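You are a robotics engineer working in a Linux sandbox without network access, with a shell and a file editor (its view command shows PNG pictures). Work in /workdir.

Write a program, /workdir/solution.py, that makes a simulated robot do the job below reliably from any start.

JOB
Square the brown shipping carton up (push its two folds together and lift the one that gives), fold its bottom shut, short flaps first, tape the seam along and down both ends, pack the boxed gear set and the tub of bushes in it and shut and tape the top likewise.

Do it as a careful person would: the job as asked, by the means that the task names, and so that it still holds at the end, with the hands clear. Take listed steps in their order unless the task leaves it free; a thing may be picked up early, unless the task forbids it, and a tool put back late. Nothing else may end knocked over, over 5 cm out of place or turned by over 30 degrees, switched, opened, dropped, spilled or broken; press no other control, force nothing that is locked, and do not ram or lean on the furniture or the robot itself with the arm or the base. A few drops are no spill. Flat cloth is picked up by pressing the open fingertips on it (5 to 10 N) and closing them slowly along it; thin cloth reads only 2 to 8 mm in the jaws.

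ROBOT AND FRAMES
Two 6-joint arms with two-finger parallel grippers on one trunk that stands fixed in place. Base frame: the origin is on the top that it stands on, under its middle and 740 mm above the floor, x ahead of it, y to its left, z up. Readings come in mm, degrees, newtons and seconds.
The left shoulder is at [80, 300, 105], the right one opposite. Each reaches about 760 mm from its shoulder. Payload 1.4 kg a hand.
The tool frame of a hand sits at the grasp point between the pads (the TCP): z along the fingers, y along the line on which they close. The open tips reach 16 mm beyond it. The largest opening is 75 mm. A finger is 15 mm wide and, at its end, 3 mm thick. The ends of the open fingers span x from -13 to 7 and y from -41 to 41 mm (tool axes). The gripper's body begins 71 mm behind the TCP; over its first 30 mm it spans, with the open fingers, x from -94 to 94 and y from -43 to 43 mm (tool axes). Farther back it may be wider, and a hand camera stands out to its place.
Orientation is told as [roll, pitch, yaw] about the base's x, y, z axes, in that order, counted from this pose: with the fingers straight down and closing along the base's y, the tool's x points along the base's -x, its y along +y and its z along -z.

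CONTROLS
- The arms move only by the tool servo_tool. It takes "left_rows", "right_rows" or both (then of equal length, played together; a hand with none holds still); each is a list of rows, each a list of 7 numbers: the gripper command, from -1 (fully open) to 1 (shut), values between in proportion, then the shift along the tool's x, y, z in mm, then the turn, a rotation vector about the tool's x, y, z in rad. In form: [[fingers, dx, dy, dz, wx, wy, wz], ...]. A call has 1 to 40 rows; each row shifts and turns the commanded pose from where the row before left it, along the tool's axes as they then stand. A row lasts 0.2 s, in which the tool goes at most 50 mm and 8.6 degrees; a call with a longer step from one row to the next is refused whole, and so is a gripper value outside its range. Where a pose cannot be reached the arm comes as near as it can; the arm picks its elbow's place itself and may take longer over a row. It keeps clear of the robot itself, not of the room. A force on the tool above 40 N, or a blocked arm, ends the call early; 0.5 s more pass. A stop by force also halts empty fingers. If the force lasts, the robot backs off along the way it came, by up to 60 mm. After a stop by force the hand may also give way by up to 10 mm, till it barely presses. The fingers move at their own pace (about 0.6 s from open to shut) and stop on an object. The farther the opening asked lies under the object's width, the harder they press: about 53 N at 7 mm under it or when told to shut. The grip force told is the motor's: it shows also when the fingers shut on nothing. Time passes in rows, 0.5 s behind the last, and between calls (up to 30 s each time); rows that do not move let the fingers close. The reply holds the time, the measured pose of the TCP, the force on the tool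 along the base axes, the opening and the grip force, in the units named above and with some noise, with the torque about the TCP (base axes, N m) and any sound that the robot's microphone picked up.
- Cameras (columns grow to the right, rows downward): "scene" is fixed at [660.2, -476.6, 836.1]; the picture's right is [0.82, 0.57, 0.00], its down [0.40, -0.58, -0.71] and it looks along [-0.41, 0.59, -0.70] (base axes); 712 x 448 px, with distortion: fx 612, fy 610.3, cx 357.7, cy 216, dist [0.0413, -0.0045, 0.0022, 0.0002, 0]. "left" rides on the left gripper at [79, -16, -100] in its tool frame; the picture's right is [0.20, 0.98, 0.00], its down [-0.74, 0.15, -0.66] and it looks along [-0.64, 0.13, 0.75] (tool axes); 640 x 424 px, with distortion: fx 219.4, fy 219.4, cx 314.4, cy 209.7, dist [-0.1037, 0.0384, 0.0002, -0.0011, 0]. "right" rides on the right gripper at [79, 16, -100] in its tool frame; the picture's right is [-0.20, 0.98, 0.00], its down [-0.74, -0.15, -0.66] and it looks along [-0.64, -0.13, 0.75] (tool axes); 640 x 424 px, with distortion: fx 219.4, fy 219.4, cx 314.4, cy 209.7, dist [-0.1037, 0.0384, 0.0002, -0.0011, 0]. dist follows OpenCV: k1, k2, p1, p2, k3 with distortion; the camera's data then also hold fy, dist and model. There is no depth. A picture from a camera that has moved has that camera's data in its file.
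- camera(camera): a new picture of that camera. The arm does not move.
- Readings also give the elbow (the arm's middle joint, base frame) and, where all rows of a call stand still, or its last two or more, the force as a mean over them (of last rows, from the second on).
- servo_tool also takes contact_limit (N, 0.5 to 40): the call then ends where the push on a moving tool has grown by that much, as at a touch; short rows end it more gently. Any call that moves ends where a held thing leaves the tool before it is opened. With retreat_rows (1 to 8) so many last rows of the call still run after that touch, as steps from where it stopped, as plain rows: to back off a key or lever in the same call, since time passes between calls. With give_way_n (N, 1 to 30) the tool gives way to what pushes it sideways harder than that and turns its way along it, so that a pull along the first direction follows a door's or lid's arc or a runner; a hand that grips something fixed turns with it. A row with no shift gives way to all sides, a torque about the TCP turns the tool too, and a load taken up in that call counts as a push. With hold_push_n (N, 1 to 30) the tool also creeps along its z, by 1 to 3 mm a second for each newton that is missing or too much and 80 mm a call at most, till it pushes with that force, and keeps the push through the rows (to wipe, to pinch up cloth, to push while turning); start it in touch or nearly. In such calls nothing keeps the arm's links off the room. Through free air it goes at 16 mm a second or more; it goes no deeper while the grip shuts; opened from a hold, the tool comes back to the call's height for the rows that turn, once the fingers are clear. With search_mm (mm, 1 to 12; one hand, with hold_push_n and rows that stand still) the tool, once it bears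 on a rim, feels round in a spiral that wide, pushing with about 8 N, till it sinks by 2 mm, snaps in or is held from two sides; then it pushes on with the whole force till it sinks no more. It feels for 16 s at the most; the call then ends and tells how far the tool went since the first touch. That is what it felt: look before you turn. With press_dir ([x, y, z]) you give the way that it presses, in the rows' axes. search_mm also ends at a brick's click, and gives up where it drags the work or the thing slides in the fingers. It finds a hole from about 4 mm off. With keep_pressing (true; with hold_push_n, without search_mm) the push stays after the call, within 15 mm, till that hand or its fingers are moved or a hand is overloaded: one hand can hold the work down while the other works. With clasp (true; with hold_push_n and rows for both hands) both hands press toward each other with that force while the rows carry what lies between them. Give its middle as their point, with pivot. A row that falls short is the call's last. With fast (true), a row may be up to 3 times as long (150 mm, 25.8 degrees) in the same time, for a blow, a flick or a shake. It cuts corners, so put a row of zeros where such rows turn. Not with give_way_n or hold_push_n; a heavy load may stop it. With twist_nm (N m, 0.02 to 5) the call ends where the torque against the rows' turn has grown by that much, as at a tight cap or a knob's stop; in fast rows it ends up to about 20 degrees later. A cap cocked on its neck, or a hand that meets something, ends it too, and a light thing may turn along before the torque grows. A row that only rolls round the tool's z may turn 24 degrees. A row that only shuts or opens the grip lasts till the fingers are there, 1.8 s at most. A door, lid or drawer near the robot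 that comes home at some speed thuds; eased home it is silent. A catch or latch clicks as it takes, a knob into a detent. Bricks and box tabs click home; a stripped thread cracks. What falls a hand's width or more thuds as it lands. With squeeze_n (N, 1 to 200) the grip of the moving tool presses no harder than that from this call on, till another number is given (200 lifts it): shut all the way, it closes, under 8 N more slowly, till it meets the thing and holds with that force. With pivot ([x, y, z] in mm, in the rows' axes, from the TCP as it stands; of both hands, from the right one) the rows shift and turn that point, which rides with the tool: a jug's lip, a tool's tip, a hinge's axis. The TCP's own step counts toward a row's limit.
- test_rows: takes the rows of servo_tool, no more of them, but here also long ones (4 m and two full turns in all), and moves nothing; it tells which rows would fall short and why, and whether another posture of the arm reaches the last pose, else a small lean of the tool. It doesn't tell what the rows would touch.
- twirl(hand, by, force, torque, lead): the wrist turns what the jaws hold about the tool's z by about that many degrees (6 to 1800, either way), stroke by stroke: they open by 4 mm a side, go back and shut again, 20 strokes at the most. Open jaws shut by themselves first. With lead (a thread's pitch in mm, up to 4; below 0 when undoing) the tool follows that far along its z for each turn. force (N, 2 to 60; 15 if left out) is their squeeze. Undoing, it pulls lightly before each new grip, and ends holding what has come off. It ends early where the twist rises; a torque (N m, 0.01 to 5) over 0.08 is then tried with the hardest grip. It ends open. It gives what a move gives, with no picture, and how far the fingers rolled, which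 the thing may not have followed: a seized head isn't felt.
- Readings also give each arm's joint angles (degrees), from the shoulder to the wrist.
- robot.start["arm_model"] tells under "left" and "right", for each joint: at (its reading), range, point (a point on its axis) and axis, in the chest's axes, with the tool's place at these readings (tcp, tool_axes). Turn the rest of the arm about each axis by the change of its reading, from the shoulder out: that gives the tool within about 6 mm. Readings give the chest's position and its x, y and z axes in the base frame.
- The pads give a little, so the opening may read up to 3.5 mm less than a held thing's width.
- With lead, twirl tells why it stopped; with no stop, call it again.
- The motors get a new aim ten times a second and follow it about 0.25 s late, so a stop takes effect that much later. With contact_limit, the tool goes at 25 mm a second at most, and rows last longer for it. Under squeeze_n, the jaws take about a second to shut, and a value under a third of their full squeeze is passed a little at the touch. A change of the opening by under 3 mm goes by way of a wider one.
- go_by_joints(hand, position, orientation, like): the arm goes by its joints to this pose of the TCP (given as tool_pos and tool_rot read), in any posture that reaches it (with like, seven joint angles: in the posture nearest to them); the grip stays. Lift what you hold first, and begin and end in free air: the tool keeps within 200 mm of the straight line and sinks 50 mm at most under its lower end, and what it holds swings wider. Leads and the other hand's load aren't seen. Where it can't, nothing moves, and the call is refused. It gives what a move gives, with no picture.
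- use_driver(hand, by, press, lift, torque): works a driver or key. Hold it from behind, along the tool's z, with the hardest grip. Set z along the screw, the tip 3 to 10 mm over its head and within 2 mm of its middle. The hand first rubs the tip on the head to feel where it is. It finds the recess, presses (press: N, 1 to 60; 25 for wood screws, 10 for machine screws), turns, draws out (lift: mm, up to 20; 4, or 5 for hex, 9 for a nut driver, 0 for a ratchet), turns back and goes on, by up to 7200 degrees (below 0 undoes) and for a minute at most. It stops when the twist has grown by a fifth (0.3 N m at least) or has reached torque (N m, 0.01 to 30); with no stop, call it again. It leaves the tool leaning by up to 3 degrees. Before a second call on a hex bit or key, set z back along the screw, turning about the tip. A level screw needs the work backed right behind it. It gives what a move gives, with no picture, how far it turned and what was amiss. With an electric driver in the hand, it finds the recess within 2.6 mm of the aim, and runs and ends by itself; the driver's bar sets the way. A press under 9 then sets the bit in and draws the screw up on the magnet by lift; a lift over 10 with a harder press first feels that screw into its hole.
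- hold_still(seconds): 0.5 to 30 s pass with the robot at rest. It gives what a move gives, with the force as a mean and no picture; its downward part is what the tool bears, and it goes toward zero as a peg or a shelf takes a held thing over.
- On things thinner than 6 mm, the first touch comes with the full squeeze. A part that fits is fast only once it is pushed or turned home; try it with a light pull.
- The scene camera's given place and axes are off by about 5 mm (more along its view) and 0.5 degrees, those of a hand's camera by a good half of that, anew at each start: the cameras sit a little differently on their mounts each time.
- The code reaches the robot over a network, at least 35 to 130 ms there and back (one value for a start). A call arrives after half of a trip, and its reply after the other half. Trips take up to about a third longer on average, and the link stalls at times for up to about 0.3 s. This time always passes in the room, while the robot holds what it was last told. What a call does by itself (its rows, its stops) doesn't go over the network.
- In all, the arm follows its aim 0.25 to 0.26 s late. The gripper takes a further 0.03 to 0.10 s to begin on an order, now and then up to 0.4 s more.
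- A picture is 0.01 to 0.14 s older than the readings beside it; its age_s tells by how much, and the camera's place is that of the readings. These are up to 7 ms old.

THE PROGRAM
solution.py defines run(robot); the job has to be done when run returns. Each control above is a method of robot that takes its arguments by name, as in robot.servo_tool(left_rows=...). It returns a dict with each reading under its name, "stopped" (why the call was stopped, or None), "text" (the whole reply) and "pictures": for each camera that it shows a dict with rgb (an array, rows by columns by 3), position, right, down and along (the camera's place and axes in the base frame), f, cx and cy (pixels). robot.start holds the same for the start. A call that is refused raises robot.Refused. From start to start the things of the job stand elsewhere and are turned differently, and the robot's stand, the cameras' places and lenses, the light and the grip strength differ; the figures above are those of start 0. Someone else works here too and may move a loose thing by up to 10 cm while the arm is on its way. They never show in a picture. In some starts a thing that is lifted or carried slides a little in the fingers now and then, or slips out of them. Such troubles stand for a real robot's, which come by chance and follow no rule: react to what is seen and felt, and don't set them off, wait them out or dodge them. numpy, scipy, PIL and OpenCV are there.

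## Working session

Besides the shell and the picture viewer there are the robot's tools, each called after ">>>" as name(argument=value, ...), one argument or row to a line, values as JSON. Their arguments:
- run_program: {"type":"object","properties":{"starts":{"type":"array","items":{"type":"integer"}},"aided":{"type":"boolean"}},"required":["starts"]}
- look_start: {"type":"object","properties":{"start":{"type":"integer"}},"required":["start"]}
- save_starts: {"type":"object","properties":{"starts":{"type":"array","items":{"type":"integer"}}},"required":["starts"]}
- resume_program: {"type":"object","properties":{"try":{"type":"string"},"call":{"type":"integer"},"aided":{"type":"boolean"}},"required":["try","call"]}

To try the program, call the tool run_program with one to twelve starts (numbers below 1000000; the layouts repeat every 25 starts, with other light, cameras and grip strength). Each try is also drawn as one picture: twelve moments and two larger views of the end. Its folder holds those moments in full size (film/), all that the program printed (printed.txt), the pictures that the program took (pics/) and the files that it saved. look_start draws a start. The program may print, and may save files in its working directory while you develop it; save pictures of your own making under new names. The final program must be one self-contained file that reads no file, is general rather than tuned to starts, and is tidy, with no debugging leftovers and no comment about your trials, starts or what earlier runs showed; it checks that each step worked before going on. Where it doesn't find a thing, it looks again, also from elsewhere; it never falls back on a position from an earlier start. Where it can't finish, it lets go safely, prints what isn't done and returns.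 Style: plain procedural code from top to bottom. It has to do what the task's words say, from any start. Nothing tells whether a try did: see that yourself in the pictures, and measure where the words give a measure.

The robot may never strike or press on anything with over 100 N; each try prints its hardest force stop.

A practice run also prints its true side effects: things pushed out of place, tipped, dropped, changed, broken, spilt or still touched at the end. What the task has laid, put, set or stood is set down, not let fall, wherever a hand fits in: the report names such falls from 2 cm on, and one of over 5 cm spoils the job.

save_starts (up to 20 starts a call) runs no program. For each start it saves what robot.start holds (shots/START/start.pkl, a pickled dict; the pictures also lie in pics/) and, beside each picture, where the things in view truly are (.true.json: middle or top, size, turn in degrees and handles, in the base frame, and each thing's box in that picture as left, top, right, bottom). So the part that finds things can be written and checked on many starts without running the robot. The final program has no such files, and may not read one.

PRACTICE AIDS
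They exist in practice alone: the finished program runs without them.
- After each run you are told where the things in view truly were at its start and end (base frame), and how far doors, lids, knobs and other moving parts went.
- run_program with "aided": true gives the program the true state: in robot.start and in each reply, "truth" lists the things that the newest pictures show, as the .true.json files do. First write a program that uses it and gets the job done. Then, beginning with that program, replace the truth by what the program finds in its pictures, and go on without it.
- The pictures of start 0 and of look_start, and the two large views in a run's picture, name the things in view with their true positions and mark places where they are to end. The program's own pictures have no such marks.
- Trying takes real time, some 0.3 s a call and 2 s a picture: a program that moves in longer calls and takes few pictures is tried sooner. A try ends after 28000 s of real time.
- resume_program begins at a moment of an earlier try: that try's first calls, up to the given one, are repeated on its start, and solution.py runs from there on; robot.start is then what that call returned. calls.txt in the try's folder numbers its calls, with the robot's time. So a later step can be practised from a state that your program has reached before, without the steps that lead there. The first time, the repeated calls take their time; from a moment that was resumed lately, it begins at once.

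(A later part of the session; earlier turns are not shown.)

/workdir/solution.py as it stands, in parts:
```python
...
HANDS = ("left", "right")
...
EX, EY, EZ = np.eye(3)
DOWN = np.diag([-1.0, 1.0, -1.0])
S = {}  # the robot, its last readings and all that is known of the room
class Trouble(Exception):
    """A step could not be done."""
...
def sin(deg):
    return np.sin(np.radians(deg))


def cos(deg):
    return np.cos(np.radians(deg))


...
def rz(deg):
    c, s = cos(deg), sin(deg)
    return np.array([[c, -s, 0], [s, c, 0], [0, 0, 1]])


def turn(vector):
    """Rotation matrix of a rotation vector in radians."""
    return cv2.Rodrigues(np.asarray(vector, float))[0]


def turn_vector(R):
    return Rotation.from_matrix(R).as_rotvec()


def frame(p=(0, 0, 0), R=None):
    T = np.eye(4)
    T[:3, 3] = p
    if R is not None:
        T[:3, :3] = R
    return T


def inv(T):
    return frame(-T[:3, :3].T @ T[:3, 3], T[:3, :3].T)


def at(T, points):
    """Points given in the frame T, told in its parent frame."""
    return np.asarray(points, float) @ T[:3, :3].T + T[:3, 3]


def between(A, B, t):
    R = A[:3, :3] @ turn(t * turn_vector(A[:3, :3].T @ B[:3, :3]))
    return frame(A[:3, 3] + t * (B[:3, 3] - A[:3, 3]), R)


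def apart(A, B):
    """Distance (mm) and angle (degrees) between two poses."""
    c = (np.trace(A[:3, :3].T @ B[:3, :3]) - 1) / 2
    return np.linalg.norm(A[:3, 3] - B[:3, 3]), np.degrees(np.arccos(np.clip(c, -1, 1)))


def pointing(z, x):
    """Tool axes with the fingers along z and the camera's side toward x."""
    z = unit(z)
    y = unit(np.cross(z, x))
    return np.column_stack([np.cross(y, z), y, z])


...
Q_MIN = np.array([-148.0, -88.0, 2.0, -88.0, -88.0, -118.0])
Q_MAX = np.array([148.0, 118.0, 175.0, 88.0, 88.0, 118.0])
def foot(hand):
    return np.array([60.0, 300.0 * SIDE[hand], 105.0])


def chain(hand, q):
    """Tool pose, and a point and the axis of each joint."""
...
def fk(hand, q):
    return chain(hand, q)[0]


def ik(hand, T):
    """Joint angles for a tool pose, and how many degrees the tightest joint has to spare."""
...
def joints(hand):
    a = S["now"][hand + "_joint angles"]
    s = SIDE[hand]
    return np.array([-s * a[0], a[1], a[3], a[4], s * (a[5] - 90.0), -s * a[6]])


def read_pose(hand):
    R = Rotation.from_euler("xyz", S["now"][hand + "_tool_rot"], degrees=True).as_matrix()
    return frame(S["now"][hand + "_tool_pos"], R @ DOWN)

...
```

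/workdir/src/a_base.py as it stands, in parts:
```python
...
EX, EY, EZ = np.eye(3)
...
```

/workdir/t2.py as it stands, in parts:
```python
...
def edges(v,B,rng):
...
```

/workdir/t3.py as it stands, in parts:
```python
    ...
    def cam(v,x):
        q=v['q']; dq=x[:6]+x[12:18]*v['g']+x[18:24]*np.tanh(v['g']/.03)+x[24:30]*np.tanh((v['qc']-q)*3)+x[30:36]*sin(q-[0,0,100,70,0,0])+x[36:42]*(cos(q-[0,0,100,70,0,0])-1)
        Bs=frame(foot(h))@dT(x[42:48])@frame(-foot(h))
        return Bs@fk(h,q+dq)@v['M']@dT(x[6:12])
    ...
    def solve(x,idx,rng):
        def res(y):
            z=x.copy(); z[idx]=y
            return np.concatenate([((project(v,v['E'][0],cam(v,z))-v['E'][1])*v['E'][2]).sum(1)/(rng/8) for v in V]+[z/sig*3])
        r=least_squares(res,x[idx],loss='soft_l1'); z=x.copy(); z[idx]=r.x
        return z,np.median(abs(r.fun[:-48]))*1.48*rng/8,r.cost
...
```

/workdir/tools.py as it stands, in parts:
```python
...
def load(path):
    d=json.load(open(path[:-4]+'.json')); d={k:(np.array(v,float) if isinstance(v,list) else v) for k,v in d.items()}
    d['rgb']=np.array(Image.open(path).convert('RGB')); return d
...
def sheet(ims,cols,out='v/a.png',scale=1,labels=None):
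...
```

```bash
cd /workdir; cat runs/005_start9/printed.txt | head -34
```

```text
 6.3 r cmd [ 250. -230.   30.] d [0.8 1.3 6.2] dq [-0.3 -0.7 -0.8  1.1  0.7 -0.7] F [-0.4, -0.9, 3.3] [0.02, 0.08, 0.0] 0.0
 7.2 r cmd [ 250. -230.   20.] d [1.8 1.4 6.4] dq [-0.3 -0.8 -0.9  1.1  0.7 -0.7] F [-0.1, -0.5, 2.4] [0.05, 0.05, 0.09] 0.0
 8.0 r cmd [ 250. -230.   15.] d [1.  1.3 5.6] dq [-0.3 -0.8 -0.6  1.   0.7 -0.6] F [-0.1, -0.6, 1.8] [0.03, 0.07, 0.03] 0.0
 8.8 r cmd [ 250. -230.   10.] d [1.9 1.6 5.6] dq [-0.3 -0.7 -0.8  0.9  0.7 -0.6] F [0.2, 0.9, 2.5] [0.03, 0.05, 0.06] 0.0
 9.6 r cmd [ 250. -230.    5.] d [2.7 1.6 9.9] dq [-0.3 -1.3 -1.4  1.8  0.7 -0.6] F [0.4, -1.7, 7.5] [0.05, 0.03, 0.05] 0.0
 10.3 r cmd [ 250. -230.    0.] d [ 2.7  1.6 14.6] dq [-0.3 -1.9 -2.   3.   0.7 -0.6] F [0.1, -0.7, 11.7] [-0.01, 0.0, 0.01] 0.0
 11.1 r cmd [ 250. -230.   -5.] d [ 2.7  1.7 19.2] dq [-0.2 -2.4 -2.7  4.3  0.7 -0.6] F [-0.1, -0.3, 17.3] [-0.04, -0.03, 0.06] 0.0
 11.9 r cmd [ 250. -230.  -10.] d [ 2.7  1.9 24. ] dq [-0.2 -3.1 -3.2  5.5  0.7 -0.6] F [1.2, -2.5, 22.6] [0.02, -0.03, 0.0] 0.0
 12.7 r cmd [ 250. -230.  -10.] d [ 2.7  1.9 24. ] dq [-0.2 -3.1 -3.2  5.5  0.7 -0.6] F [0.4, -1.8, 22.5] [0.02, -0.07, 0.01] 0.0
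 13.7 r cmd [ 250. -230.  -20.] d [-0.2  1.  30.8] dq [-0.2 -3.9 -4.   8.1  0.7 -0.6] F [-0.4, -2.0, 30.0] [0.0, -0.14, 0.06] 0.0
 14.7 r cmd [ 250. -230.  -10.] d [ 2.5  1.9 24. ] dq [-0.2 -3.1 -3.2  5.5  0.7 -0.6] F [0.8, -1.7, 23.7] [-0.02, -0.06, 0.06] 0.0
 15.6 r cmd [ 250. -230.    0.] d [ 2.5  1.8 14.5] dq [-0.2 -1.9 -2.   3.   0.7 -0.6] F [0.7, -1.0, 17.0] [0.01, -0.13, 0.03] 0.0
 16.6 r cmd [ 250. -230.   10.] d [2.7 1.7 4.9] dq [-0.3 -0.7 -0.7  0.5  0.7 -0.6] F [0.8, -0.3, 6.5] [0.03, -0.12, 0.06] 0.0
 17.6 r cmd [ 250. -230.   20.] d [ 1.4  1.3 -4.2] dq [-0.3  0.3  0.7 -1.6  0.7 -0.6] F [-0.2, -0.7, -1.3] [0.06, -0.05, 0.08] 0.0
 18.6 r cmd [ 250. -230.   30.] d [-4.1 -0.3 -7.5] dq [-0.3  0.9  1.2 -1.1  0.7 -0.6] F [0.3, -0.7, -2.7] [0.11, -0.06, 0.04] 0.0
 22.6 r cmd [ 360. -250.   40.] d [0.  4.3 5. ] dq [ 0.4 -0.6 -1.   1.7  0.5  0.6] F [-0.6, 0.4, 3.3] [0.05, 0.09, 0.04] 0.0
 23.6 r cmd [ 360. -250.   30.] d [0.  4.2 4.8] dq [ 0.4 -0.7 -0.9  1.7  0.5  0.6] F [0.0, 1.2, 3.6] [0.03, 0.07, 0.02] 0.0
 24.6 r cmd [ 360. -250.   20.] d [-0.1  4.1  4.4] dq [ 0.4 -0.7 -1.   1.9  0.5  0.6] F [-0.5, 0.4, 3.0] [0.04, 0.09, 0.01] 0.0
 25.6 r cmd [ 360. -250.   10.] d [3.2 4.8 9.8] dq [ 0.4 -1.4 -1.2  1.7  0.5  0.6] F [-5.1, 0.1, 9.3] [0.02, 0.12, -0.04] 0.0
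STOP 26.7 stopped in row 2 (right hand): the force on the tool passed its limit at 40 N (the readings are from after the stop); the commanded pose is now the measured one
 26.7 r cmd [ 368. -241.   21.] d [0. 0. 0.] dq [ 0.  -0.1 -0.   0.1  0.   0.1] F [1.5, -0.1, 0.0] [0.06, -0.04, 0.04] 0.0
STOP 28.6 stopped in row 7 (right hand): the force on the tool passed its limit at 40 N (the readings are from after the stop); the commanded pose is now the measured one
 28.6 r cmd [ 373. -241.   20.] d [0. 0. 0.] dq [-0.   0.1 -0.1 -0.1  0.   0. ] F [2.9, -0.1, 0.4] [-0.02, 0.04, 0.01] 0.0
STOP 31.1 stopped in row 9 (right hand): the force on the tool passed its limit at 45 N (the readings are from after the stop); the commanded pose is now the measured one
 31.1 r cmd [ 375. -241.   20.] d [0. 0. 0.] dq [-0.  -0.1 -0.   0.   0.1  0. ] F [-1.6, -1.1, 5.0] [0.02, 0.77, 0.0] 0.0
STOP 33.1 stopped in row 8 (right hand): the force on the tool passed its limit at 44 N (the readings are from after the stop); the commanded pose is now the measured one
 33.1 r cmd [ 375. -241.   20.] d [0. 0. 0.] dq [ 0.  -0.1  0.   0.  -0.1  0. ] F [-0.8, -0.3, 3.7] [0.02, 0.84, 0.07] 0.0
STOP 35.1 stopped in row 7 (right hand): the force on the tool passed its limit at 46 N (the readings are from after the stop); the commanded pose is now the measured one
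 35.1 r cmd [ 375. -241.   20.] d [0. 0. 0.] dq [ 0. -0.  0. -0.  0. -0.] F [-1.4, -0.4, 5.1] [0.01, 0.78, 0.01] 0.0
STOP 37.3 stopped in row 9 (right hand): the force on the tool passed its limit at 46 N (the readings are from after the stop); the commanded pose is now the measured one
 37.3 r cmd [ 375. -241.   20.] d [0. 0. 0.] dq [-0.  -0.1  0.   0.   0.1 -0. ] F [-2.4, 0.4, 4.8] [0.0, 0.78, 0.04] 0.0
 39.0 r cmd [ 360. -250.    0.] d [14.6  9.  18.6] dq [ 0.1 -1.3 -0.8 -2.8  1.4  0.6] F [-6.8, -1.1, 11.0] [0.15, 0.68, 0.13] 0.0
 40.4 r cmd [ 360. -250.   20.] d [5.6 4.4 0.2] dq [ 0.1  0.9  0.8 -3.8  0.7  0.6] F [1.9, 0.3, -3.2] [0.07, -0.01, 0.01] 0.0
 41.8 r cmd [ 360. -250.   40.] d [ -4.1   1.5 -11.5] dq [ 0.   1.4  1.3 -1.5  0.7  0.6] F [-0.2, -0.3, -3.4] [0.08, -0.09, 0.03] 0.0
```

```bash
cd /workdir; python3 -c "
import json
for i in range(25):
    T={}
    for c in ['scene','left','right']:
        for t in json.load(open(f'shots/{i}/pics/000_{c}.true.json'))['things']: T[t['name']]=t
    t=T.get('carton leaflet'); c=T['brown shipping carton inside']; print(i,T['blue motor lead']['centre'][:2],t and (t['centre'][:2],t['yaw']),c['top'][:2],c['yaw'])
"; cat >> t3.py <<'EOF'
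    for rng in (4,3):
        for v in V: v['T']=cam(v,z); v['E']=edges(v,B,rng)
        z,sd,c=solve(z,list(range(48)),3)
    print('final',sd,z.reshape(8,6)); np.save(f'v/cal9_{h}.npy',z); print(np.round(V[0]['M'],4).tolist())
EOF
python3 t3.py runs/004_start9 | grep -A8 final
```

```text
0 [201.0, -470.0] None [202.0, 53.0] 87.0
1 [201.0, -470.0] None [261.0, 84.0] 84.0
2 [201.0, -470.0] None [212.0, 110.0] 93.0
3 [201.0, -470.0] None [257.0, 140.0] 90.0
4 [149.0, 520.0] ([507.0, -64.0], -86.0) [87.0, -96.0] -88.0
5 [149.0, 520.0] ([447.0, -184.0], -92.0) [114.0, -103.0] -109.0
6 [149.0, 520.0] ([464.0, -108.0], -100.0) [95.0, -91.0] -101.0
7 [201.0, -470.0] None [257.0, 140.0] 90.0
8 [201.0, -520.0] None [257.0, 90.0] 90.0
9 [201.0, -470.0] None [257.0, 140.0] 90.0
10 [201.0, -470.0] None [249.0, 111.0] 89.0
11 [201.0, -470.0] None [257.0, 140.0] 90.0
12 [149.0, 520.0] ([501.0, -91.0], -93.0) [82.0, -107.0] -90.0
13 [201.0, -470.0] None [257.0, 140.0] 90.0
14 [151.0, -520.0] None [207.0, 90.0] 90.0
15 [149.0, 520.0] ([482.0, -238.0], -96.0) [126.0, -138.0] -73.0
16 [201.0, -520.0] None [322.0, 91.0] 90.0
17 [101.0, -470.0] None [213.0, 166.0] 89.0
18 [201.0, -470.0] None [257.0, 140.0] 90.0
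19 [201.0, -470.0] None [257.0, 140.0] 90.0
20 [201.0, -470.0] None [257.0, 140.0] 90.0
21 [151.0, -520.0] None [224.0, 119.0] 67.0
22 [149.0, 620.0] ([441.0, 65.0], -87.0) [111.0, -17.0] -113.0
23 [149.0, 520.0] ([471.0, -228.0], -83.0) [70.0, -62.0] -93.0
24 [149.0, 520.0] ([482.0, -78.0], -102.0) [100.0, -115.0] -104.0
final 0.33442796679040876 [[ 0.22  0.43  0.2  -1.55  0.13  5.71]
 [ 0.17 -0.2  -1.16  0.14  0.05  0.04]
 [ 0.   -0.01 -0.01  0.37  0.26  0.  ]
 [ 0.    0.09  0.05  0.08  0.08  0.09]
 [-0.25 -0.02 -0.03 -0.06 -0.05 -0.09]
 [-0.2  -0.24 -0.21 -0.35 -0.44  0.04]
 [ 0.26  0.35  0.68 -0.58 -0.14 -0.17]
 [-7.13 -6.22 -0.49  0.11 -1.33  0.05]]
[[0.202, -0.7391, -0.6426, 78.8613], [0.9794, 0.1519, 0.1332, -16.1639], [-0.0009, -0.6562, 0.7546, -100.1387], [0.0, 0.0, 0.0, 1.0]]
--
final 0.27588477412921625 [[-0.18 -0.55  0.82  1.16  1.96  4.  ]
 [ 0.41  0.39 -1.26 -0.39  0.15  0.12]
 [ 0.    0.04  0.03  0.21 -0.11 -0.01]
 [-0.   -0.11  0.14  0.16  0.05 -0.5 ]
 [-0.23 -0.02 -0.02 -0.02 -0.12 -0.05]
 [-0.21  0.06 -0.62 -0.6  -0.69  0.36]
 [ 0.03  0.07  0.15 -0.22 -0.59 -0.2 ]
 [ 8.84 -0.61 -7.59  0.72 -0.56 -0.04]]
[[-0.2025, -0.7393, -0.6423, 78.64], [0.9793, -0.1524, -0.1333, 15.778], [0.0007, -0.656, 0.7548, -99.2302], [0.0, 0.0, 0.0, 1.0]]
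```

```bash
cd /workdir; cat > src/c_move.py <<'EOF'

# ---------------------------------------------------------------- where the arms truly are

STIFFNESS = np.radians([80.0, 80.0, 80.0, 10.0, 10.0, 10.0])  # N m a degree
DRAG = np.array([0.33, 0.7, 1.05, 0.9, 0.9, 0.65])  # degrees by which a moving joint trails
MID_POSTURE = np.array([0.0, 0.0, 100.0, 70.0, 0.0, 0.0])


def nudge(x):
    """A small change of pose from three shifts (mm) and three turns (degrees)."""
    return frame(x[:3], turn(np.radians(x[3:6])))


def joint_torques(hand, q, force, point=(0, 0, 0), torque=(0, 0, 0)):
    """Torques in the joints from a force (base axes) at a point of the tool."""
    T, p, a = chain(hand, q)
    return ((np.cross(at(T, point) - p, force) / 1000.0 + torque) * a).sum(1)


def weight_torques(hand, q):
    T, p, a = chain(hand, q)
    middles = np.array([p[0], (p[1] + p[2]) / 2, (p[2] + p[3]) / 2, (p[3] + p[4]) / 2 + 40 * a[4], p[4],
                        at(T, [-40, 0, -95])])
    weights = np.triu(np.tile([0.0, 11.8, 9.8, 4.4, 3.4, 6.9], (6, 1)))
    lever = weights @ middles - weights.sum(1)[:, None] * p
    return (lever[:, 0] * a[:, 1] - lever[:, 1] * a[:, 0]) / 1000.0


def error_terms(hand, q, trailing=np.zeros(6)):
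    """What the joints' errors grow with: nothing, load, play, the last move's way, and the angle."""
    g = weight_torques(hand, q)
    return np.array([np.ones(6), g, np.tanh(g / 0.03), np.tanh(3 * trailing),
                     sin(q - MID_POSTURE), cos(q - MID_POSTURE) - 1])


def stand(hand, errors):
    return frame(foot(hand)) @ nudge(errors[6]) @ frame(-foot(hand))


def true_fk(hand, q, terms=None, errors=None):
    errors = S["errors"][hand] if errors is None else errors
    terms = error_terms(hand, q) if terms is None else terms
    return stand(hand, errors) @ fk(hand, q + (terms * errors[:6]).sum(0))


def true_ik(hand, T):
    errors = S["errors"][hand]
    q, spare = ik(hand, inv(stand(hand, errors)) @ T)
    q = q - (error_terms(hand, q) * errors[:6]).sum(0)
    return q, min(spare + 6.0, (q - Q_MIN).min(), (Q_MAX - q).min())


def tool(hand):
    q = joints(hand)
    return true_fk(hand, q, error_terms(hand, q, S["told"][hand] - q))


def aim(hand):
    return true_fk(hand, S["aim"][hand])


def opening(hand):
    return S["now"][hand + "_opening"]


# ---------------------------------------------------------------- moving

def take_over(hand):
    """Go on from the pose that is read, which the robot holds after a stop."""
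    S["cmd"][hand] = read_pose(hand)
    S["told"][hand] = joints(hand)
    S["aim"][hand] = joints(hand)
    S["trim"][hand] = np.zeros(6)
    S["way"][hand] = np.zeros(6)
    S["push"][hand] = np.zeros(6)


def lead(hand, q, push):
    """Degrees by which the command must lead q to bear the load and to give the push."""
    weight, middle = S["load"][hand]
    torques = joint_torques(hand, q, weight * EZ, middle) + joint_torques(hand, q, push[:3], S["tip"][hand], push[3:])
    return torques / STIFFNESS


def send(told, **options):
    """Command lists of joint angles for one hand or both; False if the robot stopped short."""
    count = max(len(qs) for qs in told.values())
    last = {h: S["told"][h] for h in told}
    pose = {h: S["cmd"][h] for h in told}
    steps = []
    for k in range(count):
        goal = {h: np.clip(qs[min(k, len(qs) - 1)], Q_MIN + 0.6, Q_MAX - 0.6) for h, qs in told.items()}
        parts = 1
        while True:
            qs = [{h: last[h] + (goal[h] - last[h]) * (i + 1) / parts for h in told} for i in range(parts)]
            poses = [{h: fk(h, q[h]) for h in told} for q in qs]
            far, angle = np.max([apart(a[h], b[h]) for a, b in zip([pose] + poses, poses) for h in told], axis=0)
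            if far < 48 and angle < 8.3:
                break
            parts += 1
        steps += zip(qs, poses)
        last, pose = goal, poses[-1]
    for k in range(0, len(steps), 40):
        rows = {h + "_rows": [] for h in told}
        for q, T in steps[k:k + 40]:
            for h in told:
                D = inv(S["cmd"][h]) @ T[h]
                rows[h + "_rows"].append([1 - S["jaws"][h] / 37.5, *D[:3, 3].tolist(), *turn_vector(D[:3, :3]).tolist()])
                S["cmd"][h], S["told"][h] = T[h], q[h]
        S["now"] = S["robot"].servo_tool(**rows, **options)
        if S["now"]["stopped"] or "out of reach" in S["now"]["text"]:
            print("The robot stopped short:", S["now"]["stopped"] or [l for l in S["now"]["text"].split("\n") if "out of reach" in l])
            for h in told:
                take_over(h)
            return False
    return True


def follow(paths, pushes=None, **options):
    """Take the hands through lists of joint angles, leading them for friction, load and push."""
    told = {}
    for h, path in paths.items():
        wanted = np.asarray((pushes or {}).get(h, S["push"][h]), float)
        wanted = np.pad(wanted, [(0, 0)] * (wanted.ndim - 1) + [(0, 6 - wanted.shape[-1])])
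        if wanted.ndim == 1:
            wanted = np.linspace(S["push"][h], wanted, len(path) + 1)[1:]
        told[h] = []
        for q, push in zip(path, wanted):
            S["way"][h] = np.clip(S["way"][h] + (q - S["aim"][h]) / 0.3, -1, 1)
            S["aim"][h], S["push"][h] = q, push
            told[h].append(q + DRAG * S["way"][h] + S["trim"][h] + lead(h, q, push))
    return send(told, **options)


def through(paths, pushes=None, **options):
    """Take the hands through lists of tool poses."""
    solved = {h: [true_ik(h, T) for T in path] for h, path in paths.items()}
    if min(spare for path in solved.values() for _, spare in path) < -4:
        raise Trouble("a pose is out of reach")
    return follow({h: [q for q, _ in path] for h, path in solved.items()}, pushes, **options)


def straight(goals, step=25.0, pushes=None, least=1, **options):
    """Move the tools in straight lines, by so many mm a row."""
    start = {h: aim(h) for h in goals}
    far, angle = np.max([apart(start[h], T) for h, T in goals.items()], axis=0)
    n = int(max(least, np.ceil(far / step), np.ceil(angle / min(7.0, step / 2))))
    return through({h: [between(start[h], T, (i + 1) / n) for i in range(n)] for h, T in goals.items()},
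                   pushes, **options)


def settle(*hands, within=1.5, tries=3):
    """Trim the commands till free hands rest where they are aimed."""
    for _ in range(tries):
        off = [h for h in hands if apart(fk(h, joints(h)) @ frame(S["tip"][h]), fk(h, S["aim"][h]) @ frame(S["tip"][h]))[0] > within]
        if not off:
            return
        for h in off:
            miss = S["aim"][h] - joints(h)
            way = np.where(np.abs(miss) > 0.12, np.sign(miss), S["way"][h])
            S["trim"][h] += np.clip(miss, -3, 3) * np.where(way * S["way"][h] > 0.9, 0.9, 0.3)
            S["way"][h] = way
        follow({h: [S["aim"][h]] for h in off})


def jaws(widths, **options):
    """Open or shut the fingers to these widths."""
    S["jaws"].update(widths)
    return send({h: [S["told"][h]] * 2 for h in widths}, **options)


def felt_torques(hand):
    """Torques in the joints from what the hand pushes on, beyond its load and the friction."""
    q = joints(hand)
    return (S["told"][hand] - q - lead(hand, q, np.zeros(6)) - DRAG * S["way"][hand]) * STIFFNESS


def felt_push(hand):
    """The force with which the hand's working point pushes."""
    q = joints(hand)
    J = np.column_stack([joint_torques(hand, q, e, S["tip"][hand]) for e in np.eye(3)])
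    doubt = DRAG * STIFFNESS
    return np.linalg.lstsq(J / doubt[:, None], felt_torques(hand) / doubt, rcond=None)[0]


def begin(robot):
    S.update(robot=robot, now=robot.start)
    for name in ("cmd", "told", "aim", "trim", "way", "push", "jaws", "load", "tip", "errors"):
        S[name] = {}
    for h in HANDS:
        take_over(h)
        S["jaws"][h], S["load"][h], S["tip"][h] = 75.0, (0.0, np.zeros(3)), np.zeros(3)
        S["errors"][h] = np.zeros((8, 6))


def anchor(hand):
    """Make the robot's commanded pose a known one."""
    T = S["cmd"][hand]
    angles = Rotation.from_matrix(T[:3, :3] @ DOWN).as_euler("xyz", degrees=True)
    S["now"] = S["robot"].go_by_joints(hand=hand, position=T[:3, 3].tolist(), orientation=angles.tolist())

EOF
cat > src/x_dev.py <<'EOF'

import pickle, time, copy, sys, traceback
np.set_printoptions(suppress=True,linewidth=220,precision=1)
LOG=[]; OUT=open('out.txt','w')
def say(*a): print(*a,file=OUT); OUT.flush()
class Counted:
    def __init__(s,robot,n=0): s.r=robot; s.n=n; s.start=robot.start; s.Refused=robot.Refused; s.truth=robot.start.get('truth')
    def __getattr__(s,name):
        def f(**k):
            r=getattr(s.r,name)(**k); s.n+=1; s.truth=r.get('truth',s.truth); return r
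        return f
def mark(name):
    pickle.dump((S['robot'].n,{k:v for k,v in S.items() if k not in('robot',)}),open(f'state_{name}.pkl','wb')); say('MARK',name,'call',S['robot'].n,'t',S['now']['t'])
def restore(robot,path):
    n,st=pickle.load(open(path,'rb')); S.update(st); S['robot']=Counted(robot,n)
def snap(*cams,tag=''):
    for c in cams:
        r=S['robot'].camera(camera=c); p=dict(r['pictures'][c])
        LOG.append(dict(cam=c,tag=tag,pic=p,now={k:v for k,v in S['now'].items() if k not in('pictures','text','truth')},truth=r.get('truth'),told=dict(S['told'])))
    return p
def dump(): pickle.dump(LOG,open('log.pkl','wb'))
def truth(): return {t['name'].replace('brown shipping carton','c'):t for t in S['robot'].truth}
def tell(tag=''):
    T=truth(); s=''
    for n in sorted(T):
        t=T[n]
        if 'now' in t: s+=' '+''.join(w[0] for w in n.split()[1:])+'=%d'%t['now']
        elif n in('c','red tape gun'): s+=f" {n[:3]}{[int(x) for x in t['centre']]} y{t.get('yaw')} t{t.get('tilt')}"
    say('   T',tag,s)
def show(h,tag=''):
    n=S['now']; tip=frame(S['tip'][h]); A=aim(h)@tip; T=tool(h)@tip
    extra=[l for l in n['text'].split('\n') if not l.startswith(('t:','left_','right_','chest','left joints','right joints'))]
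    say(tag,S['robot'].n,n['t'],h[0],'aim',A[:3,3].round(0),'d',(T-A)[:3,3].round(1),'q',joints(h).round(0),'dq',(joints(h)-S['aim'][h]).round(1),'push',felt_push(h).round(1),'F',n[h+'_ft_force'],n[h+'_opening'],extra or '')
def cal9():
    for h in HANDS:
        z=np.load(f'/workdir/v/cal9_{h}.npy').reshape(8,6); S['errors'][h]=z[[0,2,3,4,5,6,7,1]]
def run(robot):
    try: trial(robot)
    except Exception: say(traceback.format_exc())
    dump()
EOF
cat > e.py <<'EOF'
def trial(robot):
    begin(Counted(robot)); cal9()
    for h in HANDS: anchor(h)
    h='left'
    G=frame([186,541,0],rz(-170))
    grip=frame([-58,-17,20],pointing([0,0,-1],[1,0,0]))
    follow({h:[true_ik(h,frame([0,0,70])@G@grip)[0]]}); show(h); settle(h); show(h); snap(h)
    straight({h:G@grip},12); show(h); settle(h); show(h); snap(h)
    jaws({h:0}); show(h); tell(); snap(h)
    for z in (20,40,60,80,100,80,100):
        straight({h:frame([0,0,z])@G@grip},10); show(h); say(felt_torques(h)*1000); tell()
    snap(h,'scene'); mark('gun')
EOF
cat > b.sh <<'EOF'
cat src/[a-w]_*.py src/x_dev.py e.py > solution.py
EOF
cat > o.sh <<'EOF'
d=$(ls -d runs/* | tail -1); echo $d; cat $d/out.txt
EOF
cat > p.py <<'EOF'
from tools import *
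import sys
d=sorted(glob.glob('runs/*'))[-1]; L=pickle.load(open(d+'/log.pkl','rb'))
cols=int(sys.argv[1]); sc=float(sys.argv[2]); I=eval(sys.argv[3]) if len(sys.argv)>3 else range(len(L))
sheet([L[i]['pic']['rgb'] for i in I],cols,scale=sc,labels=[f"{i} {L[i].get('tag','')}" for i in I])
EOF
mv src/x_early.py src/z_early.txt; sh b.sh
```

```text
(no output)
```

>>> run_program(
  starts=[9],
  aided=true,
)

```text
start 9: the program ran to its end; ended at 18 s after 20 calls; force stops 0; side effects: order gun is still touched; picture: runs/006_start9/film.png
truly, at the start (base frame, mm): brown shipping carton middle [215.0, 140.0, 2.0], turned 90.0 degrees; boxed gear set middle [346.0, -104.0, 18.0], turned 88.0 degrees; brown shipping carton inside top [257.0, 140.0, 79.0], turned 90.0 degrees; tub of bushes middle [132.0, -51.0, 19.0], turned 80.0 degrees; brown shipping carton back bottom flap middle [301.0, 290.0, 11.0], turned to 0.0 degrees (shut 90.0, open 0.0); blue plug middle [325.0, -444.0, 7.0], turned -90.0 degrees; brown shipping carton back wall middle [215.0, 290.0, 11.0], turned to 178.0 degrees (shut 90.0, open 0.0); brown shipping carton front bottom flap middle [301.0, 140.0, 2.0], turned to 0.0 degrees (shut 90.0, open 0.0); brown shipping carton left bottom flap middle [297.0, 110.0, 8.0], turned to 0.0 degrees (shut 90.0, open 0.0); blue plug middle [325.0, -496.0, 7.0], turned -90.0 degrees; brown shipping carton left wall middle [215.0, 110.0, 8.0], turned to 2.0 degrees (shut 90.0, open 0.0); brown shipping carton back top flap middle [129.0, 290.0, 11.0], turned to 0.0 degrees (shut 90.0, open 0.0); blue motor lead middle [201.0, -470.0, 3.0]; brown shipping carton front top flap middle [129.0, 140.0, 2.0], turned to 0.0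 degrees (shut 90.0, open 0.0); brown shipping carton left top flap middle [133.0, 110.0, 8.0], turned to 0.0 degrees (shut 90.0, open 0.0); red tape gun middle [186.0, 541.0, 29.0], turned -170.0 degrees
truly, at the end (base frame, mm): brown shipping carton middle [215.0, 140.0, 2.0], turned 90.0 degrees; boxed gear set middle [346.0, -104.0, 18.0], turned 88.0 degrees; brown shipping carton inside top [257.0, 140.0, 79.0], turned 90.0 degrees; tub of bushes middle [132.0, -51.0, 19.0], turned 80.0 degrees; red tape gun middle [194.0, 550.0, 117.0], turned -170.0 degrees; blue plug middle [325.0, -444.0, 7.0], turned -90.0 degrees; blue plug middle [325.0, -496.0, 7.0], turned -90.0 degrees; brown shipping carton right wall middle [215.0, 320.0, 4.0], turned to 2.0 degrees (shut 90.0, open 0.0); brown shipping carton right bottom flap middle [297.0, 320.0, 4.0], turned to -0.0 degrees (shut 90.0, open 0.0); blue motor lead middle [201.0, -470.0, 3.0]; brown shipping carton back wall middle [215.0, 290.0, 11.0], turned to 178.0 degrees (shut 90.0, open 0.0); brown shipping carton back bottom flap middle [301.0, 290.0, 11.0], turned to 0.0 degrees (shut 90.0, open 0.0); brown shipping carton back top flap middle [129.0, 290.0, 11.0], turned to 0.0 degrees (shut 90.0, open 0.0); brown shipping carton left bottom flap middle [297.0, 110.0, 8.0], turned to 0.0 degrees (shut 90.0, open 0.0)
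truly, parts that move: brown shipping carton back bottom flap turns from 90 (shut) to 0 (open) degrees: 0 at the start, 0 to 0 on the way, 0 at the end; brown shipping carton back wall turns from 90 (shut) to 0 (open) degrees: 178 at the start, 178 to 178 on the way, 178 at the end; brown shipping carton front bottom flap turns from 90 (shut) to 0 (open) degrees: 0 at the start, 0 to 0 on the way, 0 at the end; brown shipping carton left bottom flap turns from 90 (shut) to 0 (open) degrees: 0 at the start, 0 to 0 on the way, 0 at the end; brown shipping carton left wall turns from 90 (shut) to 0 (open) degrees: 2 at the start, 2 to 2 on the way, 2 at the end; brown shipping carton back top flap turns from 90 (shut) to 0 (open) degrees: 0 at the start, 0 to 0 on the way, 0 at the end; brown shipping carton front top flap turns from 90 (shut) to 0 (open) degrees: 0 at the start, 0 to 0 on the way, 0 at the end; brown shipping carton left top flap turns from 90 (shut) to 0 (open) degrees: 0 at the start, 0 to 0 on the way, 0 at the end
```

```bash
cd /workdir; sh o.sh; python3 p.py 3 .7
```

```text
runs/006_start9
 3 3.5 l aim [240. 568.  90.] d [-2.4 -1.  -5. ] q [50. 22. 88. 73.  1. 33.] dq [ 0.2  0.7  0.4 -0.1  0.5 -1.3] push [0.9 0.2 2.9] F [3.4, 3.9, 1.3] 74.9 
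 4 4.3 l aim [240. 568.  90.] d [-0.4 -0.  -1.2] q [50. 22. 88. 73.  1. 35.] dq [-0.2  0.3 -0.1  0.3  0.   0.7] push [0.5 0.4 2.6] F [-1.7, 0.7, -2.9] 74.9 
 6 6.2 l aim [240. 568.  20.] d [ 1.2 -1.8  4.7] q [ 50.  24. 100.  58.   0.  36.] dq [-0.3 -1.   0.2  0.4 -0.4  1.2] push [-0.4  0.4 -1.1] F [0.1, 0.7, 2.7] 74.9 
 8 7.8 l aim [240. 568.  20.] d [ 0.9  0.7 -0.1] q [ 50.  25. 100.  58.   1.  35.] dq [ 0.   0.   0.  -0.1  0.2  0. ] push [ 0.1 -0.1 -0.4] F [2.3, 1.8, 3.8] 74.8 
 10 9.2 l aim [240. 568.  20.] d [-0.9 -0.1  0.1] q [ 51.  25. 100.  58.   1.  35.] dq [0.1 0.  0.  0.3 0.2 0. ] push [ 0.4  0.  -0.4] F [0.3, 0.4, 2.4] 21.7 
   T   c[215, 140, 2] y90.0 t0 bbf=0 btf=0 bw=178 fbf=0 ftf=0 lbf=0 rbf=0 rw=2 red[186, 542, 29] y-170.0 t0
 12 10.5 l aim [240. 568.  40.] d [  5.5   5.5 -11. ] q [50. 24. 97. 59.  1. 35.] dq [ 0.1  1.3  0.6 -3.  -0.1 -0. ] push [-0.2 -1.2  5.3] F [-1.1, -0.6, -7.6] 21.7 
[ -153.6 -1528.6  -924.8   484.8    10.     26.5]
   T   c[215, 140, 2] y90.0 t0 bbf=0 btf=0 bw=178 fbf=0 lbf=0 rbf=0 rw=2 red[192, 548, 36] y-170.0 t2
 13 11.7 l aim [240. 568.  60.] d [  6.6   6.4 -13.5] q [50. 24. 94. 63.  1. 35.] dq [ 0.   1.8  0.4 -3.1 -0.1  0. ] push [-0.1 -1.2  6.7] F [-1.0, 0.2, -6.2] 21.7 
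[  -86.9 -2279.6  -694.9   500.6     9.9    17.4]
   T   c[215, 140, 2] y90.0 t0 bbf=0 btf=0 bw=178 fbf=0 lbf=0 rbf=0 rw=2 red[193, 549, 53] y-170.0 t1
 14 12.8 l aim [240. 568.  80.] d [  5.7   6.4 -14.4] q [50. 23. 91. 67.  1. 34.] dq [ 0.1  1.7  0.7 -3.1 -0.1 -0. ] push [ 0.  -1.2  6.8] F [0.0, 0.0, -7.1] 21.7 
[ -159.7 -2169.1 -1142.8   511.      9.7    25.8]
   T   c[215, 140, 2] y90.0 t0 bbf=0 btf=0 bw=178 fbf=0 lbf=0 rbf=0 rw=2 red[193, 549, 73] y-170.0 t1
 15 14.0 l aim [240. 568. 100.] d [  7.    7.2 -14.3] q [50. 23. 86. 72.  1. 34.] dq [ 0.   1.8  0.6 -3.1 -0.2  0. ] push [-0.1 -1.1  6.8] F [-0.3, -0.2, -7.1] 21.7 
[  -92.7 -2293.1  -913.9   501.4    27.     16.8]
   T   c[215, 140, 2] y90.0 t0 bbf=0 btf=0 bw=178 fbf=0 lbf=0 rbf=0 rw=2 red[194, 551, 93] y-170.0 t1
 16 15.2 l aim [240. 568. 120.] d [  7.1   6.9 -14.5] q [50. 23. 82. 76.  1. 34.] dq [-0.   1.6  1.  -3.2 -0.2 -0. ] push [-0.3 -1.1  6.2] F [-0.2, 0.2, -7.1] 21.7 
[  -25.5 -1924.  -1468.3   528.5    26.9    25.3]
   T   c[215, 140, 2] y90.0 t0 bbf=0 btf=0 bw=178 lbf=0 rbf=0 rw=2 red[194, 551, 113] y-170.0 t1
 17 16.2 l aim [240. 568. 100.] d [  5.2   5.1 -12.2] q [50. 22. 87. 72.  1. 34.] dq [ 0.   1.2  1.  -2.8 -0.2  0. ] push [-0.2 -1.   5.3] F [4.0, 4.8, -2.5] 21.7 
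[  -92.7 -1455.4 -1472.4   449.     27.     16.8]
   T   c[215, 140, 2] y90.0 t0 bbf=0 btf=0 bw=178 fbf=0 lbf=0 rbf=0 rw=2 red[192, 548, 95] y-170.0 t1
 18 17.4 l aim [240. 568. 120.] d [  8.2   6.6 -10.7] q [50. 22. 82. 77.  1. 34.] dq [-0.1  1.4  0.4 -2.7 -0.2 -0.1] push [-0.5 -0.9  4.6] F [-1.1, -1.4, -6.4] 21.7 
[  114.1 -1644.7  -630.5   441.2    26.9    42.8]
   T   c[215, 140, 2] y90.0 t0 bbf=0 btf=0 bw=178 lbf=0 rbf=0 rw=2 red[195, 551, 116] y-170.0 t2
MARK gun call 20 t 17.4
```

```bash
cd /workdir; cat > e.py <<'EOF'
ROLLER=np.array([141.,-44,29])
def gunpose(p,az,lean):
    t=rz(az)@EX; x=-(EZ*cos(lean)+t*sin(lean)); z=np.cross(EZ,t)
    return frame(p,np.column_stack([x,np.cross(z,x),z]))@frame(-ROLLER)
def trial(robot):
    restore(robot,'/workdir/runs/006_start9/state_gun.pkl')
    h='left'
    grip=frame([-58,-17,20],pointing([0,0,-1],[1,0,0]))
    S['load'][h]=(4.5,at(inv(grip),[20,-2,27])); S['tip'][h]=at(inv(grip),ROLLER); S['trim'][h]*=0
    def jm(h,q):
        n=int(abs(q-S['aim'][h]).max()/4)+1; follow({h:list(np.linspace(S['aim'][h],q,n+1)[1:])})
    az=65; t=rz(az)@EX; p0=np.array([270,70,23.])
    P=lambda s,z,lean:gunpose(p0+s*t+z*EZ,az,lean)@grip
    jm(h,np.array([30,-10,80,50,0,0.])); show(h)
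    jm(h,true_ik(h,P(0,100,0))[0]); show(h); tell()
    jm('right',true_ik('right',frame([310,0,90],pointing([.3,.8,-.8],[0,0,-1])@rz(-100)))[0]); show('right')
    straight({h:P(0,25,0)},10); settle(h); show(h); tell(); snap('right','scene')
    straight({h:P(0,0,0)},5); show(h)
    straight({h:P(0,0,0)},5,{h:[0,0,-7]},3); show(h); snap('right')
    for s in (15,30,45,60,75,90):
        straight({h:P(s,0,0)},5); show(h); tell()
    snap('right','scene')
    straight({h:P(90,0,0)},5,{h:[0,0,0]},3); show(h)
    for z in (15,30,45,60):
        straight({h:P(90+z,z,0)},5); show(h); tell()
    snap('right','scene'); mark('span')
    for l in (-15,-30,-45):
        straight({h:P(150,60,l)},5); show(h); tell(); snap('right')
    snap('scene','left')
EOF
sh b.sh
```

```text
(no output)
```

>>> resume_program(
  try="006_start9",
  call=20,
  aided=true,
)

```text
start 9: the program ran to its end; ended at 66 s after 35 calls; force stops 0; side effects: order gun is still touched; picture: runs/007_start9/film.png
truly, at the start (base frame, mm): brown shipping carton middle [215.0, 140.0, 2.0], turned 90.0 degrees; boxed gear set middle [346.0, -104.0, 18.0], turned 88.0 degrees; brown shipping carton inside top [257.0, 140.0, 79.0], turned 90.0 degrees; tub of bushes middle [132.0, -51.0, 19.0], turned 80.0 degrees; brown shipping carton back bottom flap middle [301.0, 290.0, 11.0], turned to 0.0 degrees (shut 90.0, open 0.0); blue plug middle [325.0, -444.0, 7.0], turned -90.0 degrees; brown shipping carton back wall middle [215.0, 290.0, 11.0], turned to 178.0 degrees (shut 90.0, open 0.0); brown shipping carton front bottom flap middle [301.0, 140.0, 2.0], turned to 0.0 degrees (shut 90.0, open 0.0); brown shipping carton left bottom flap middle [297.0, 110.0,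 8.0], turned to 0.0 degrees (shut 90.0, open 0.0); blue plug middle [325.0, -496.0, 7.0], turned -90.0 degrees; brown shipping carton left wall middle [215.0, 110.0, 8.0], turned to 2.0 degrees (shut 90.0, open 0.0); brown shipping carton back top flap middle [129.0, 290.0, 11.0], turned to 0.0 degrees (shut 90.0, open 0.0); blue motor lead middle [201.0, -470.0, 3.0]; brown shipping carton front top flap middle [129.0, 140.0, 2.0], turned to 0.0 degrees (shut 90.0, open 0.0); brown shipping carton left top flap middle [133.0, 110.0, 8.0], turned to 0.0 degrees (shut 90.0, open 0.0); red tape gun middle [186.0, 541.0, 29.0], turned -170.0 degrees
truly, at the end (base frame, mm): brown shipping carton middle [215.0, 140.0, 2.0], turned 90.0 degrees; boxed gear set middle [346.0, -104.0, 18.0], turned 88.0 degrees; tub of bushes middle [132.0, -51.0, 19.0], turned 80.0 degrees; red tape gun middle [274.0, 92.0, 148.0], turned 68.0 degrees; brown shipping carton left bottom flap middle [297.0, 110.0, 8.0], turned to 0.0 degrees (shut 90.0, open 0.0); brown shipping carton left wall middle [215.0, 110.0, 8.0], turned to 2.0 degrees (shut 90.0, open 0.0); brown shipping carton front bottom flap middle [301.0, 140.0, 2.0], turned to 0.0 degrees (shut 90.0, open 0.0); brown shipping carton left top flap middle [133.0, 110.0, 8.0], turned to 0.0 degrees (shut 90.0, open 0.0); brown shipping carton front top flap middle [129.0, 140.0, 2.0], turned to 0.0 degrees (shut 90.0, open 0.0); brown shipping carton back bottom flap middle [301.0, 290.0, 11.0], turned to 0.0 degrees (shut 90.0, open 0.0); brown shipping carton back wall middle [215.0, 290.0, 11.0], turned to 178.0 degrees (shut 90.0, open 0.0); brown shipping carton back top flap middle [129.0, 290.0, 11.0], turned to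 0.0 degrees (shut 90.0, open 0.0); blue motor lead middle [201.0, -470.0, 3.0]
truly, parts that move: brown shipping carton back bottom flap turns from 90 (shut) to 0 (open) degrees: 0 at the start, 0 to 0 on the way, 0 at the end; brown shipping carton back wall turns from 90 (shut) to 0 (open) degrees: 178 at the start, 178 to 178 on the way, 178 at the end; brown shipping carton front bottom flap turns from 90 (shut) to 0 (open) degrees: 0 at the start, 0 to 0 on the way, 0 at the end; brown shipping carton left bottom flap turns from 90 (shut) to 0 (open) degrees: 0 at the start, 0 to 0 on the way, 0 at the end; brown shipping carton left wall turns from 90 (shut) to 0 (open) degrees: 2 at the start, 2 to 2 on the way, 2 at the end; brown shipping carton back top flap turns from 90 (shut) to 0 (open) degrees: 0 at the start, 0 to 0 on the way, 0 at the end; brown shipping carton front top flap turns from 90 (shut) to 0 (open) degrees: 0 at the start, 0 to 0 on the way, 0 at the end; brown shipping carton left top flap turns from 90 (shut) to 0 (open) degrees: 0 at the start, 0 to 0 on the way, 0 at the end
The robot stopped short: stopped in row 3 (left hand): the arm was blocked; the commanded pose is now the measured one
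```

```bash
cd /workdir; sh o.sh | sed 's/ [a-z]*=[0-9]*//g'; python3 p.py 3 .9
```

```text
runs/007_start9
 21 20.7 l aim [258. 473. 185.] d [-1.4  1.  -0.4] q [ 30. -10.  80.  50.  -0.   0.] dq [ 0.   0.   0.   0.1 -0.4  0.3] push [ 0.  -0.1  0.2] F [-1.1, 0.3, -7.4] 21.7 
 22 26.3 l aim [270.  70. 123.] d [-0.2 -1.   0.1] q [-69. -35. 128.  -1.  44.  -8.] dq [ 0.2  0.1 -0.3  0.5 -0.8 -0.5] push [-0.3  0.6  1.1] F [2.1, -3.0, -0.1] 21.7 
   T   c[215, 140, 2] y90.0 t0 red[250, 30, 266] y-63.0 t91
 23 32.9 r aim [310.  -0.  90.] d [-0.4 -4.2 -6. ] q [  52.   -9.  139.    4.   11. -115.] dq [-0.   0.3  0.1  0.9 -0.   1.1] push [-0.2  0.   1.2] F [3.7, 3.1, 0.5] 75.1 
 27 37.8 l aim [270.  70.  48.] d [  9.8 -11.9  14.4] q [-70. -35. 145. -23.  46.  -7.] dq [ 0.2  0.1 -0.1 -4.5  1.4  0.1] push [-3.  -1.5 -9.8] F [1.3, 3.1, 7.2] 21.7 
   T   c[215, 140, 2] y90.0 t0 red[254, 33, 209] y-94.0 t92
 30 39.8 l aim [270.  70.  23.] d [ 12.3 -20.1  26.8] q [-70. -35. 150. -30.  46.  -8.] dq [ 0.4 -1.  -0.7 -5.2  0.7 -0.1] push [ -2.2  -2.1 -11.2] F [-1.0, 8.4, 10.8] 21.7 
 31 41.0 l aim [270.  70.  23.] d [ 13.  -18.9  24.3] q [-70. -35. 151. -32.  46.  -7.] dq [ 0.3 -0.9  0.  -6.2  0.7  0.4] push [ -1.9  -3.1 -19. ] F [-1.6, 9.4, 16.1] 21.7 
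 33 42.7 l aim [280.  51.  43.] d [0. 0. 0.] q [-66. -39. 152. -28.  42. -12.] dq [0. 0. 0. 0. 0. 0.] push [-0.1  0.2 -4.3] F [0.2, 1.7, 0.7] 21.7 ['stops so far: 1', 'stopped in row 3 (left hand): the arm was blocked; the commanded pose is now the measured one']
   T   c[215, 140, 2] y90.0 t0 red[257, 40, 191] y-99.0 t93
 34 44.3 l aim [283.  97.  23.] d [ 2.9 -4.2  2.7] q [-63. -40. 153. -24.  38.  -6.] dq [-0.4  0.8 -0.  -2.   0.1  1. ] push [-0.7 -0.1 -1.1] F [0.5, -3.6, -1.6] 21.7 ['stops so far: 1']
   T   c[215, 140, 2] y90.0 t0 red[259, 57, 167] y-173.0 t89
 35 45.5 l aim [289. 111.  23.] d [ 2.1 -3.1  3.3] q [-60. -43. 154. -21.  34.  -6.] dq [-0.9  0.6 -0.1 -1.6  0.7  1.1] push [ 2.6 -1.8 -4.4] F [0.6, -4.2, -2.5] 21.7 ['stops so far: 1']
   T   c[215, 140, 2] y90.0 t0 red[265, 71, 168] y170.0 t89
 36 46.7 l aim [295. 124.  23.] d [ 3.6 -2.9  5. ] q [-55. -46. 155. -20.  30.  -6.] dq [-0.8  0.4 -0.1 -1.7  0.6  1.2] push [ 1.8 -1.4 -3.6] F [1.1, -3.8, -1.9] 21.7 ['stops so far: 1']
   T   c[215, 140, 2] y90.0 t0 red[272, 85, 169] y170.0 t89
 37 47.8 l aim [302. 138.  23.] d [ 4.  -1.8  6.4] q [-50. -48. 155. -17.  25.  -6.] dq [-0.7  0.3 -0.4 -1.1  0.6  1.3] push [ 2.3 -1.7 -3.8] F [-0.3, -3.8, -1.2] 21.7 ['stops so far: 1']
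   T   c[215, 140, 2] y90.0 t0 red[279, 99, 170] y142.0 t89
 38 49.0 l aim [308. 152.  23.] d [ 4.3 -2.2  5.3] q [-45. -50. 156. -16.  19.  -6.] dq [-0.9  0.1 -0.  -1.5  0.6  1.3] push [ 1.5 -1.3 -3.1] F [1.1, -3.9, -1.5] 21.7 ['stops so far: 1']
   T   c[215, 140, 2] y90.0 t0 red[285, 113, 169] y121.0 t90
 41 50.4 l aim [308. 152.  23.] d [ 3.5 -2.1  4.2] q [-45. -50. 156. -16.  19.  -6.] dq [-0.7  0.1 -0.  -1.2 -0.   1.3] push [ 0.8 -0.9 -2.2] F [0.7, -2.9, -2.2] 21.7 ['stops so far: 1']
 42 52.0 l aim [314. 165.  38.] d [ 2.4 -1.   0.6] q [-39. -51. 153. -12.  13.  -6.] dq [-0.7  0.2  0.3 -1.1  0.   1.1] push [-1.  -0.   0.1] F [-0.7, -2.2, -7.9] 21.7 ['stops so far: 1']
   T   c[215, 140, 2] y90.0 t0 red[291, 126, 178] y121.0 t89
 43 53.5 l aim [321. 179.  53.] d [ 2.6 -1.5  1.8] q [-33. -52. 150.  -8.   7.  -5.] dq [-1.5  0.2  0.2 -1.1  0.8  1.5] push [-0.2 -0.5 -0.9] F [-0.5, -2.2, -8.3] 21.7 ['stops so far: 1']
   T   c[215, 140, 2] y90.0 t0 red[297, 139, 194] y108.0 t89
 44 55.2 l aim [327. 192.  68.] d [ 3.1 -1.4 -1.1] q [-27. -51. 147.  -5.   1.  -5.] dq [-1.5  0.1  0.8 -1.5  0.7  1.6] push [-2.8  0.7  1.9] F [-2.1, -0.8, -9.2] 21.7 ['stops so far: 1']
   T   c[215, 140, 2] y90.0 t0 red[304, 152, 206] y107.0 t89
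 45 56.8 l aim [333. 206.  83.] d [ 3.7 -1.2 -2.3] q [-21. -50. 143.  -2.  -4.  -5.] dq [-2.1  0.6  0.6 -1.4  1.7  1.7] push [-5.   1.6  4.5] F [-1.6, -1.9, -8.2] 21.7 ['stops so far: 1']
   T   c[215, 140, 2] y90.0 t0 red[312, 165, 220] y112.0 t88
MARK span call 47 t 56.8
 48 59.7 l aim [333. 206.  83.] d [ 1.4 -3.2 -0.9] q [-45. -48. 146.  -6.  19.   9.] dq [-0.9  1.   0.  -0.7  0.2  1. ] push [ 0.  -0.1 -0.8] F [0.4, 1.9, -0.8] 21.7 ['stops so far: 1']
   T   c[215, 140, 2] y90.0 t0 red[297, 134, 207] y71.0 t88
 50 62.6 l aim [333. 206.  83.] d [ 1.4 -0.3 -1. ] q [-62. -40. 150. -18.  37.  23.] dq [-0.1  0.9 -0.1 -0.3 -0.3  0.5] push [-1.2 -0.1  0.4] F [1.3, 1.1, -0.1] 21.7 ['stops so far: 1']
   T   c[215, 140, 2] y90.0 t0 red[284, 109, 181] y69.0 t88
 52 65.5 l aim [333. 206.  83.] d [ 1.4  1.2 -3. ] q [-73. -27. 156. -36.  47.  38.] dq [ 0.1  0.6  0.4 -0.4 -0.5  0.3] push [-1.6 -0.2  0.6] F [1.2, 1.1, -0.8] 21.7 ['stops so far: 1']
   T   c[215, 140, 2] y90.0 t0 red[274, 92, 147] y68.0 t88
```

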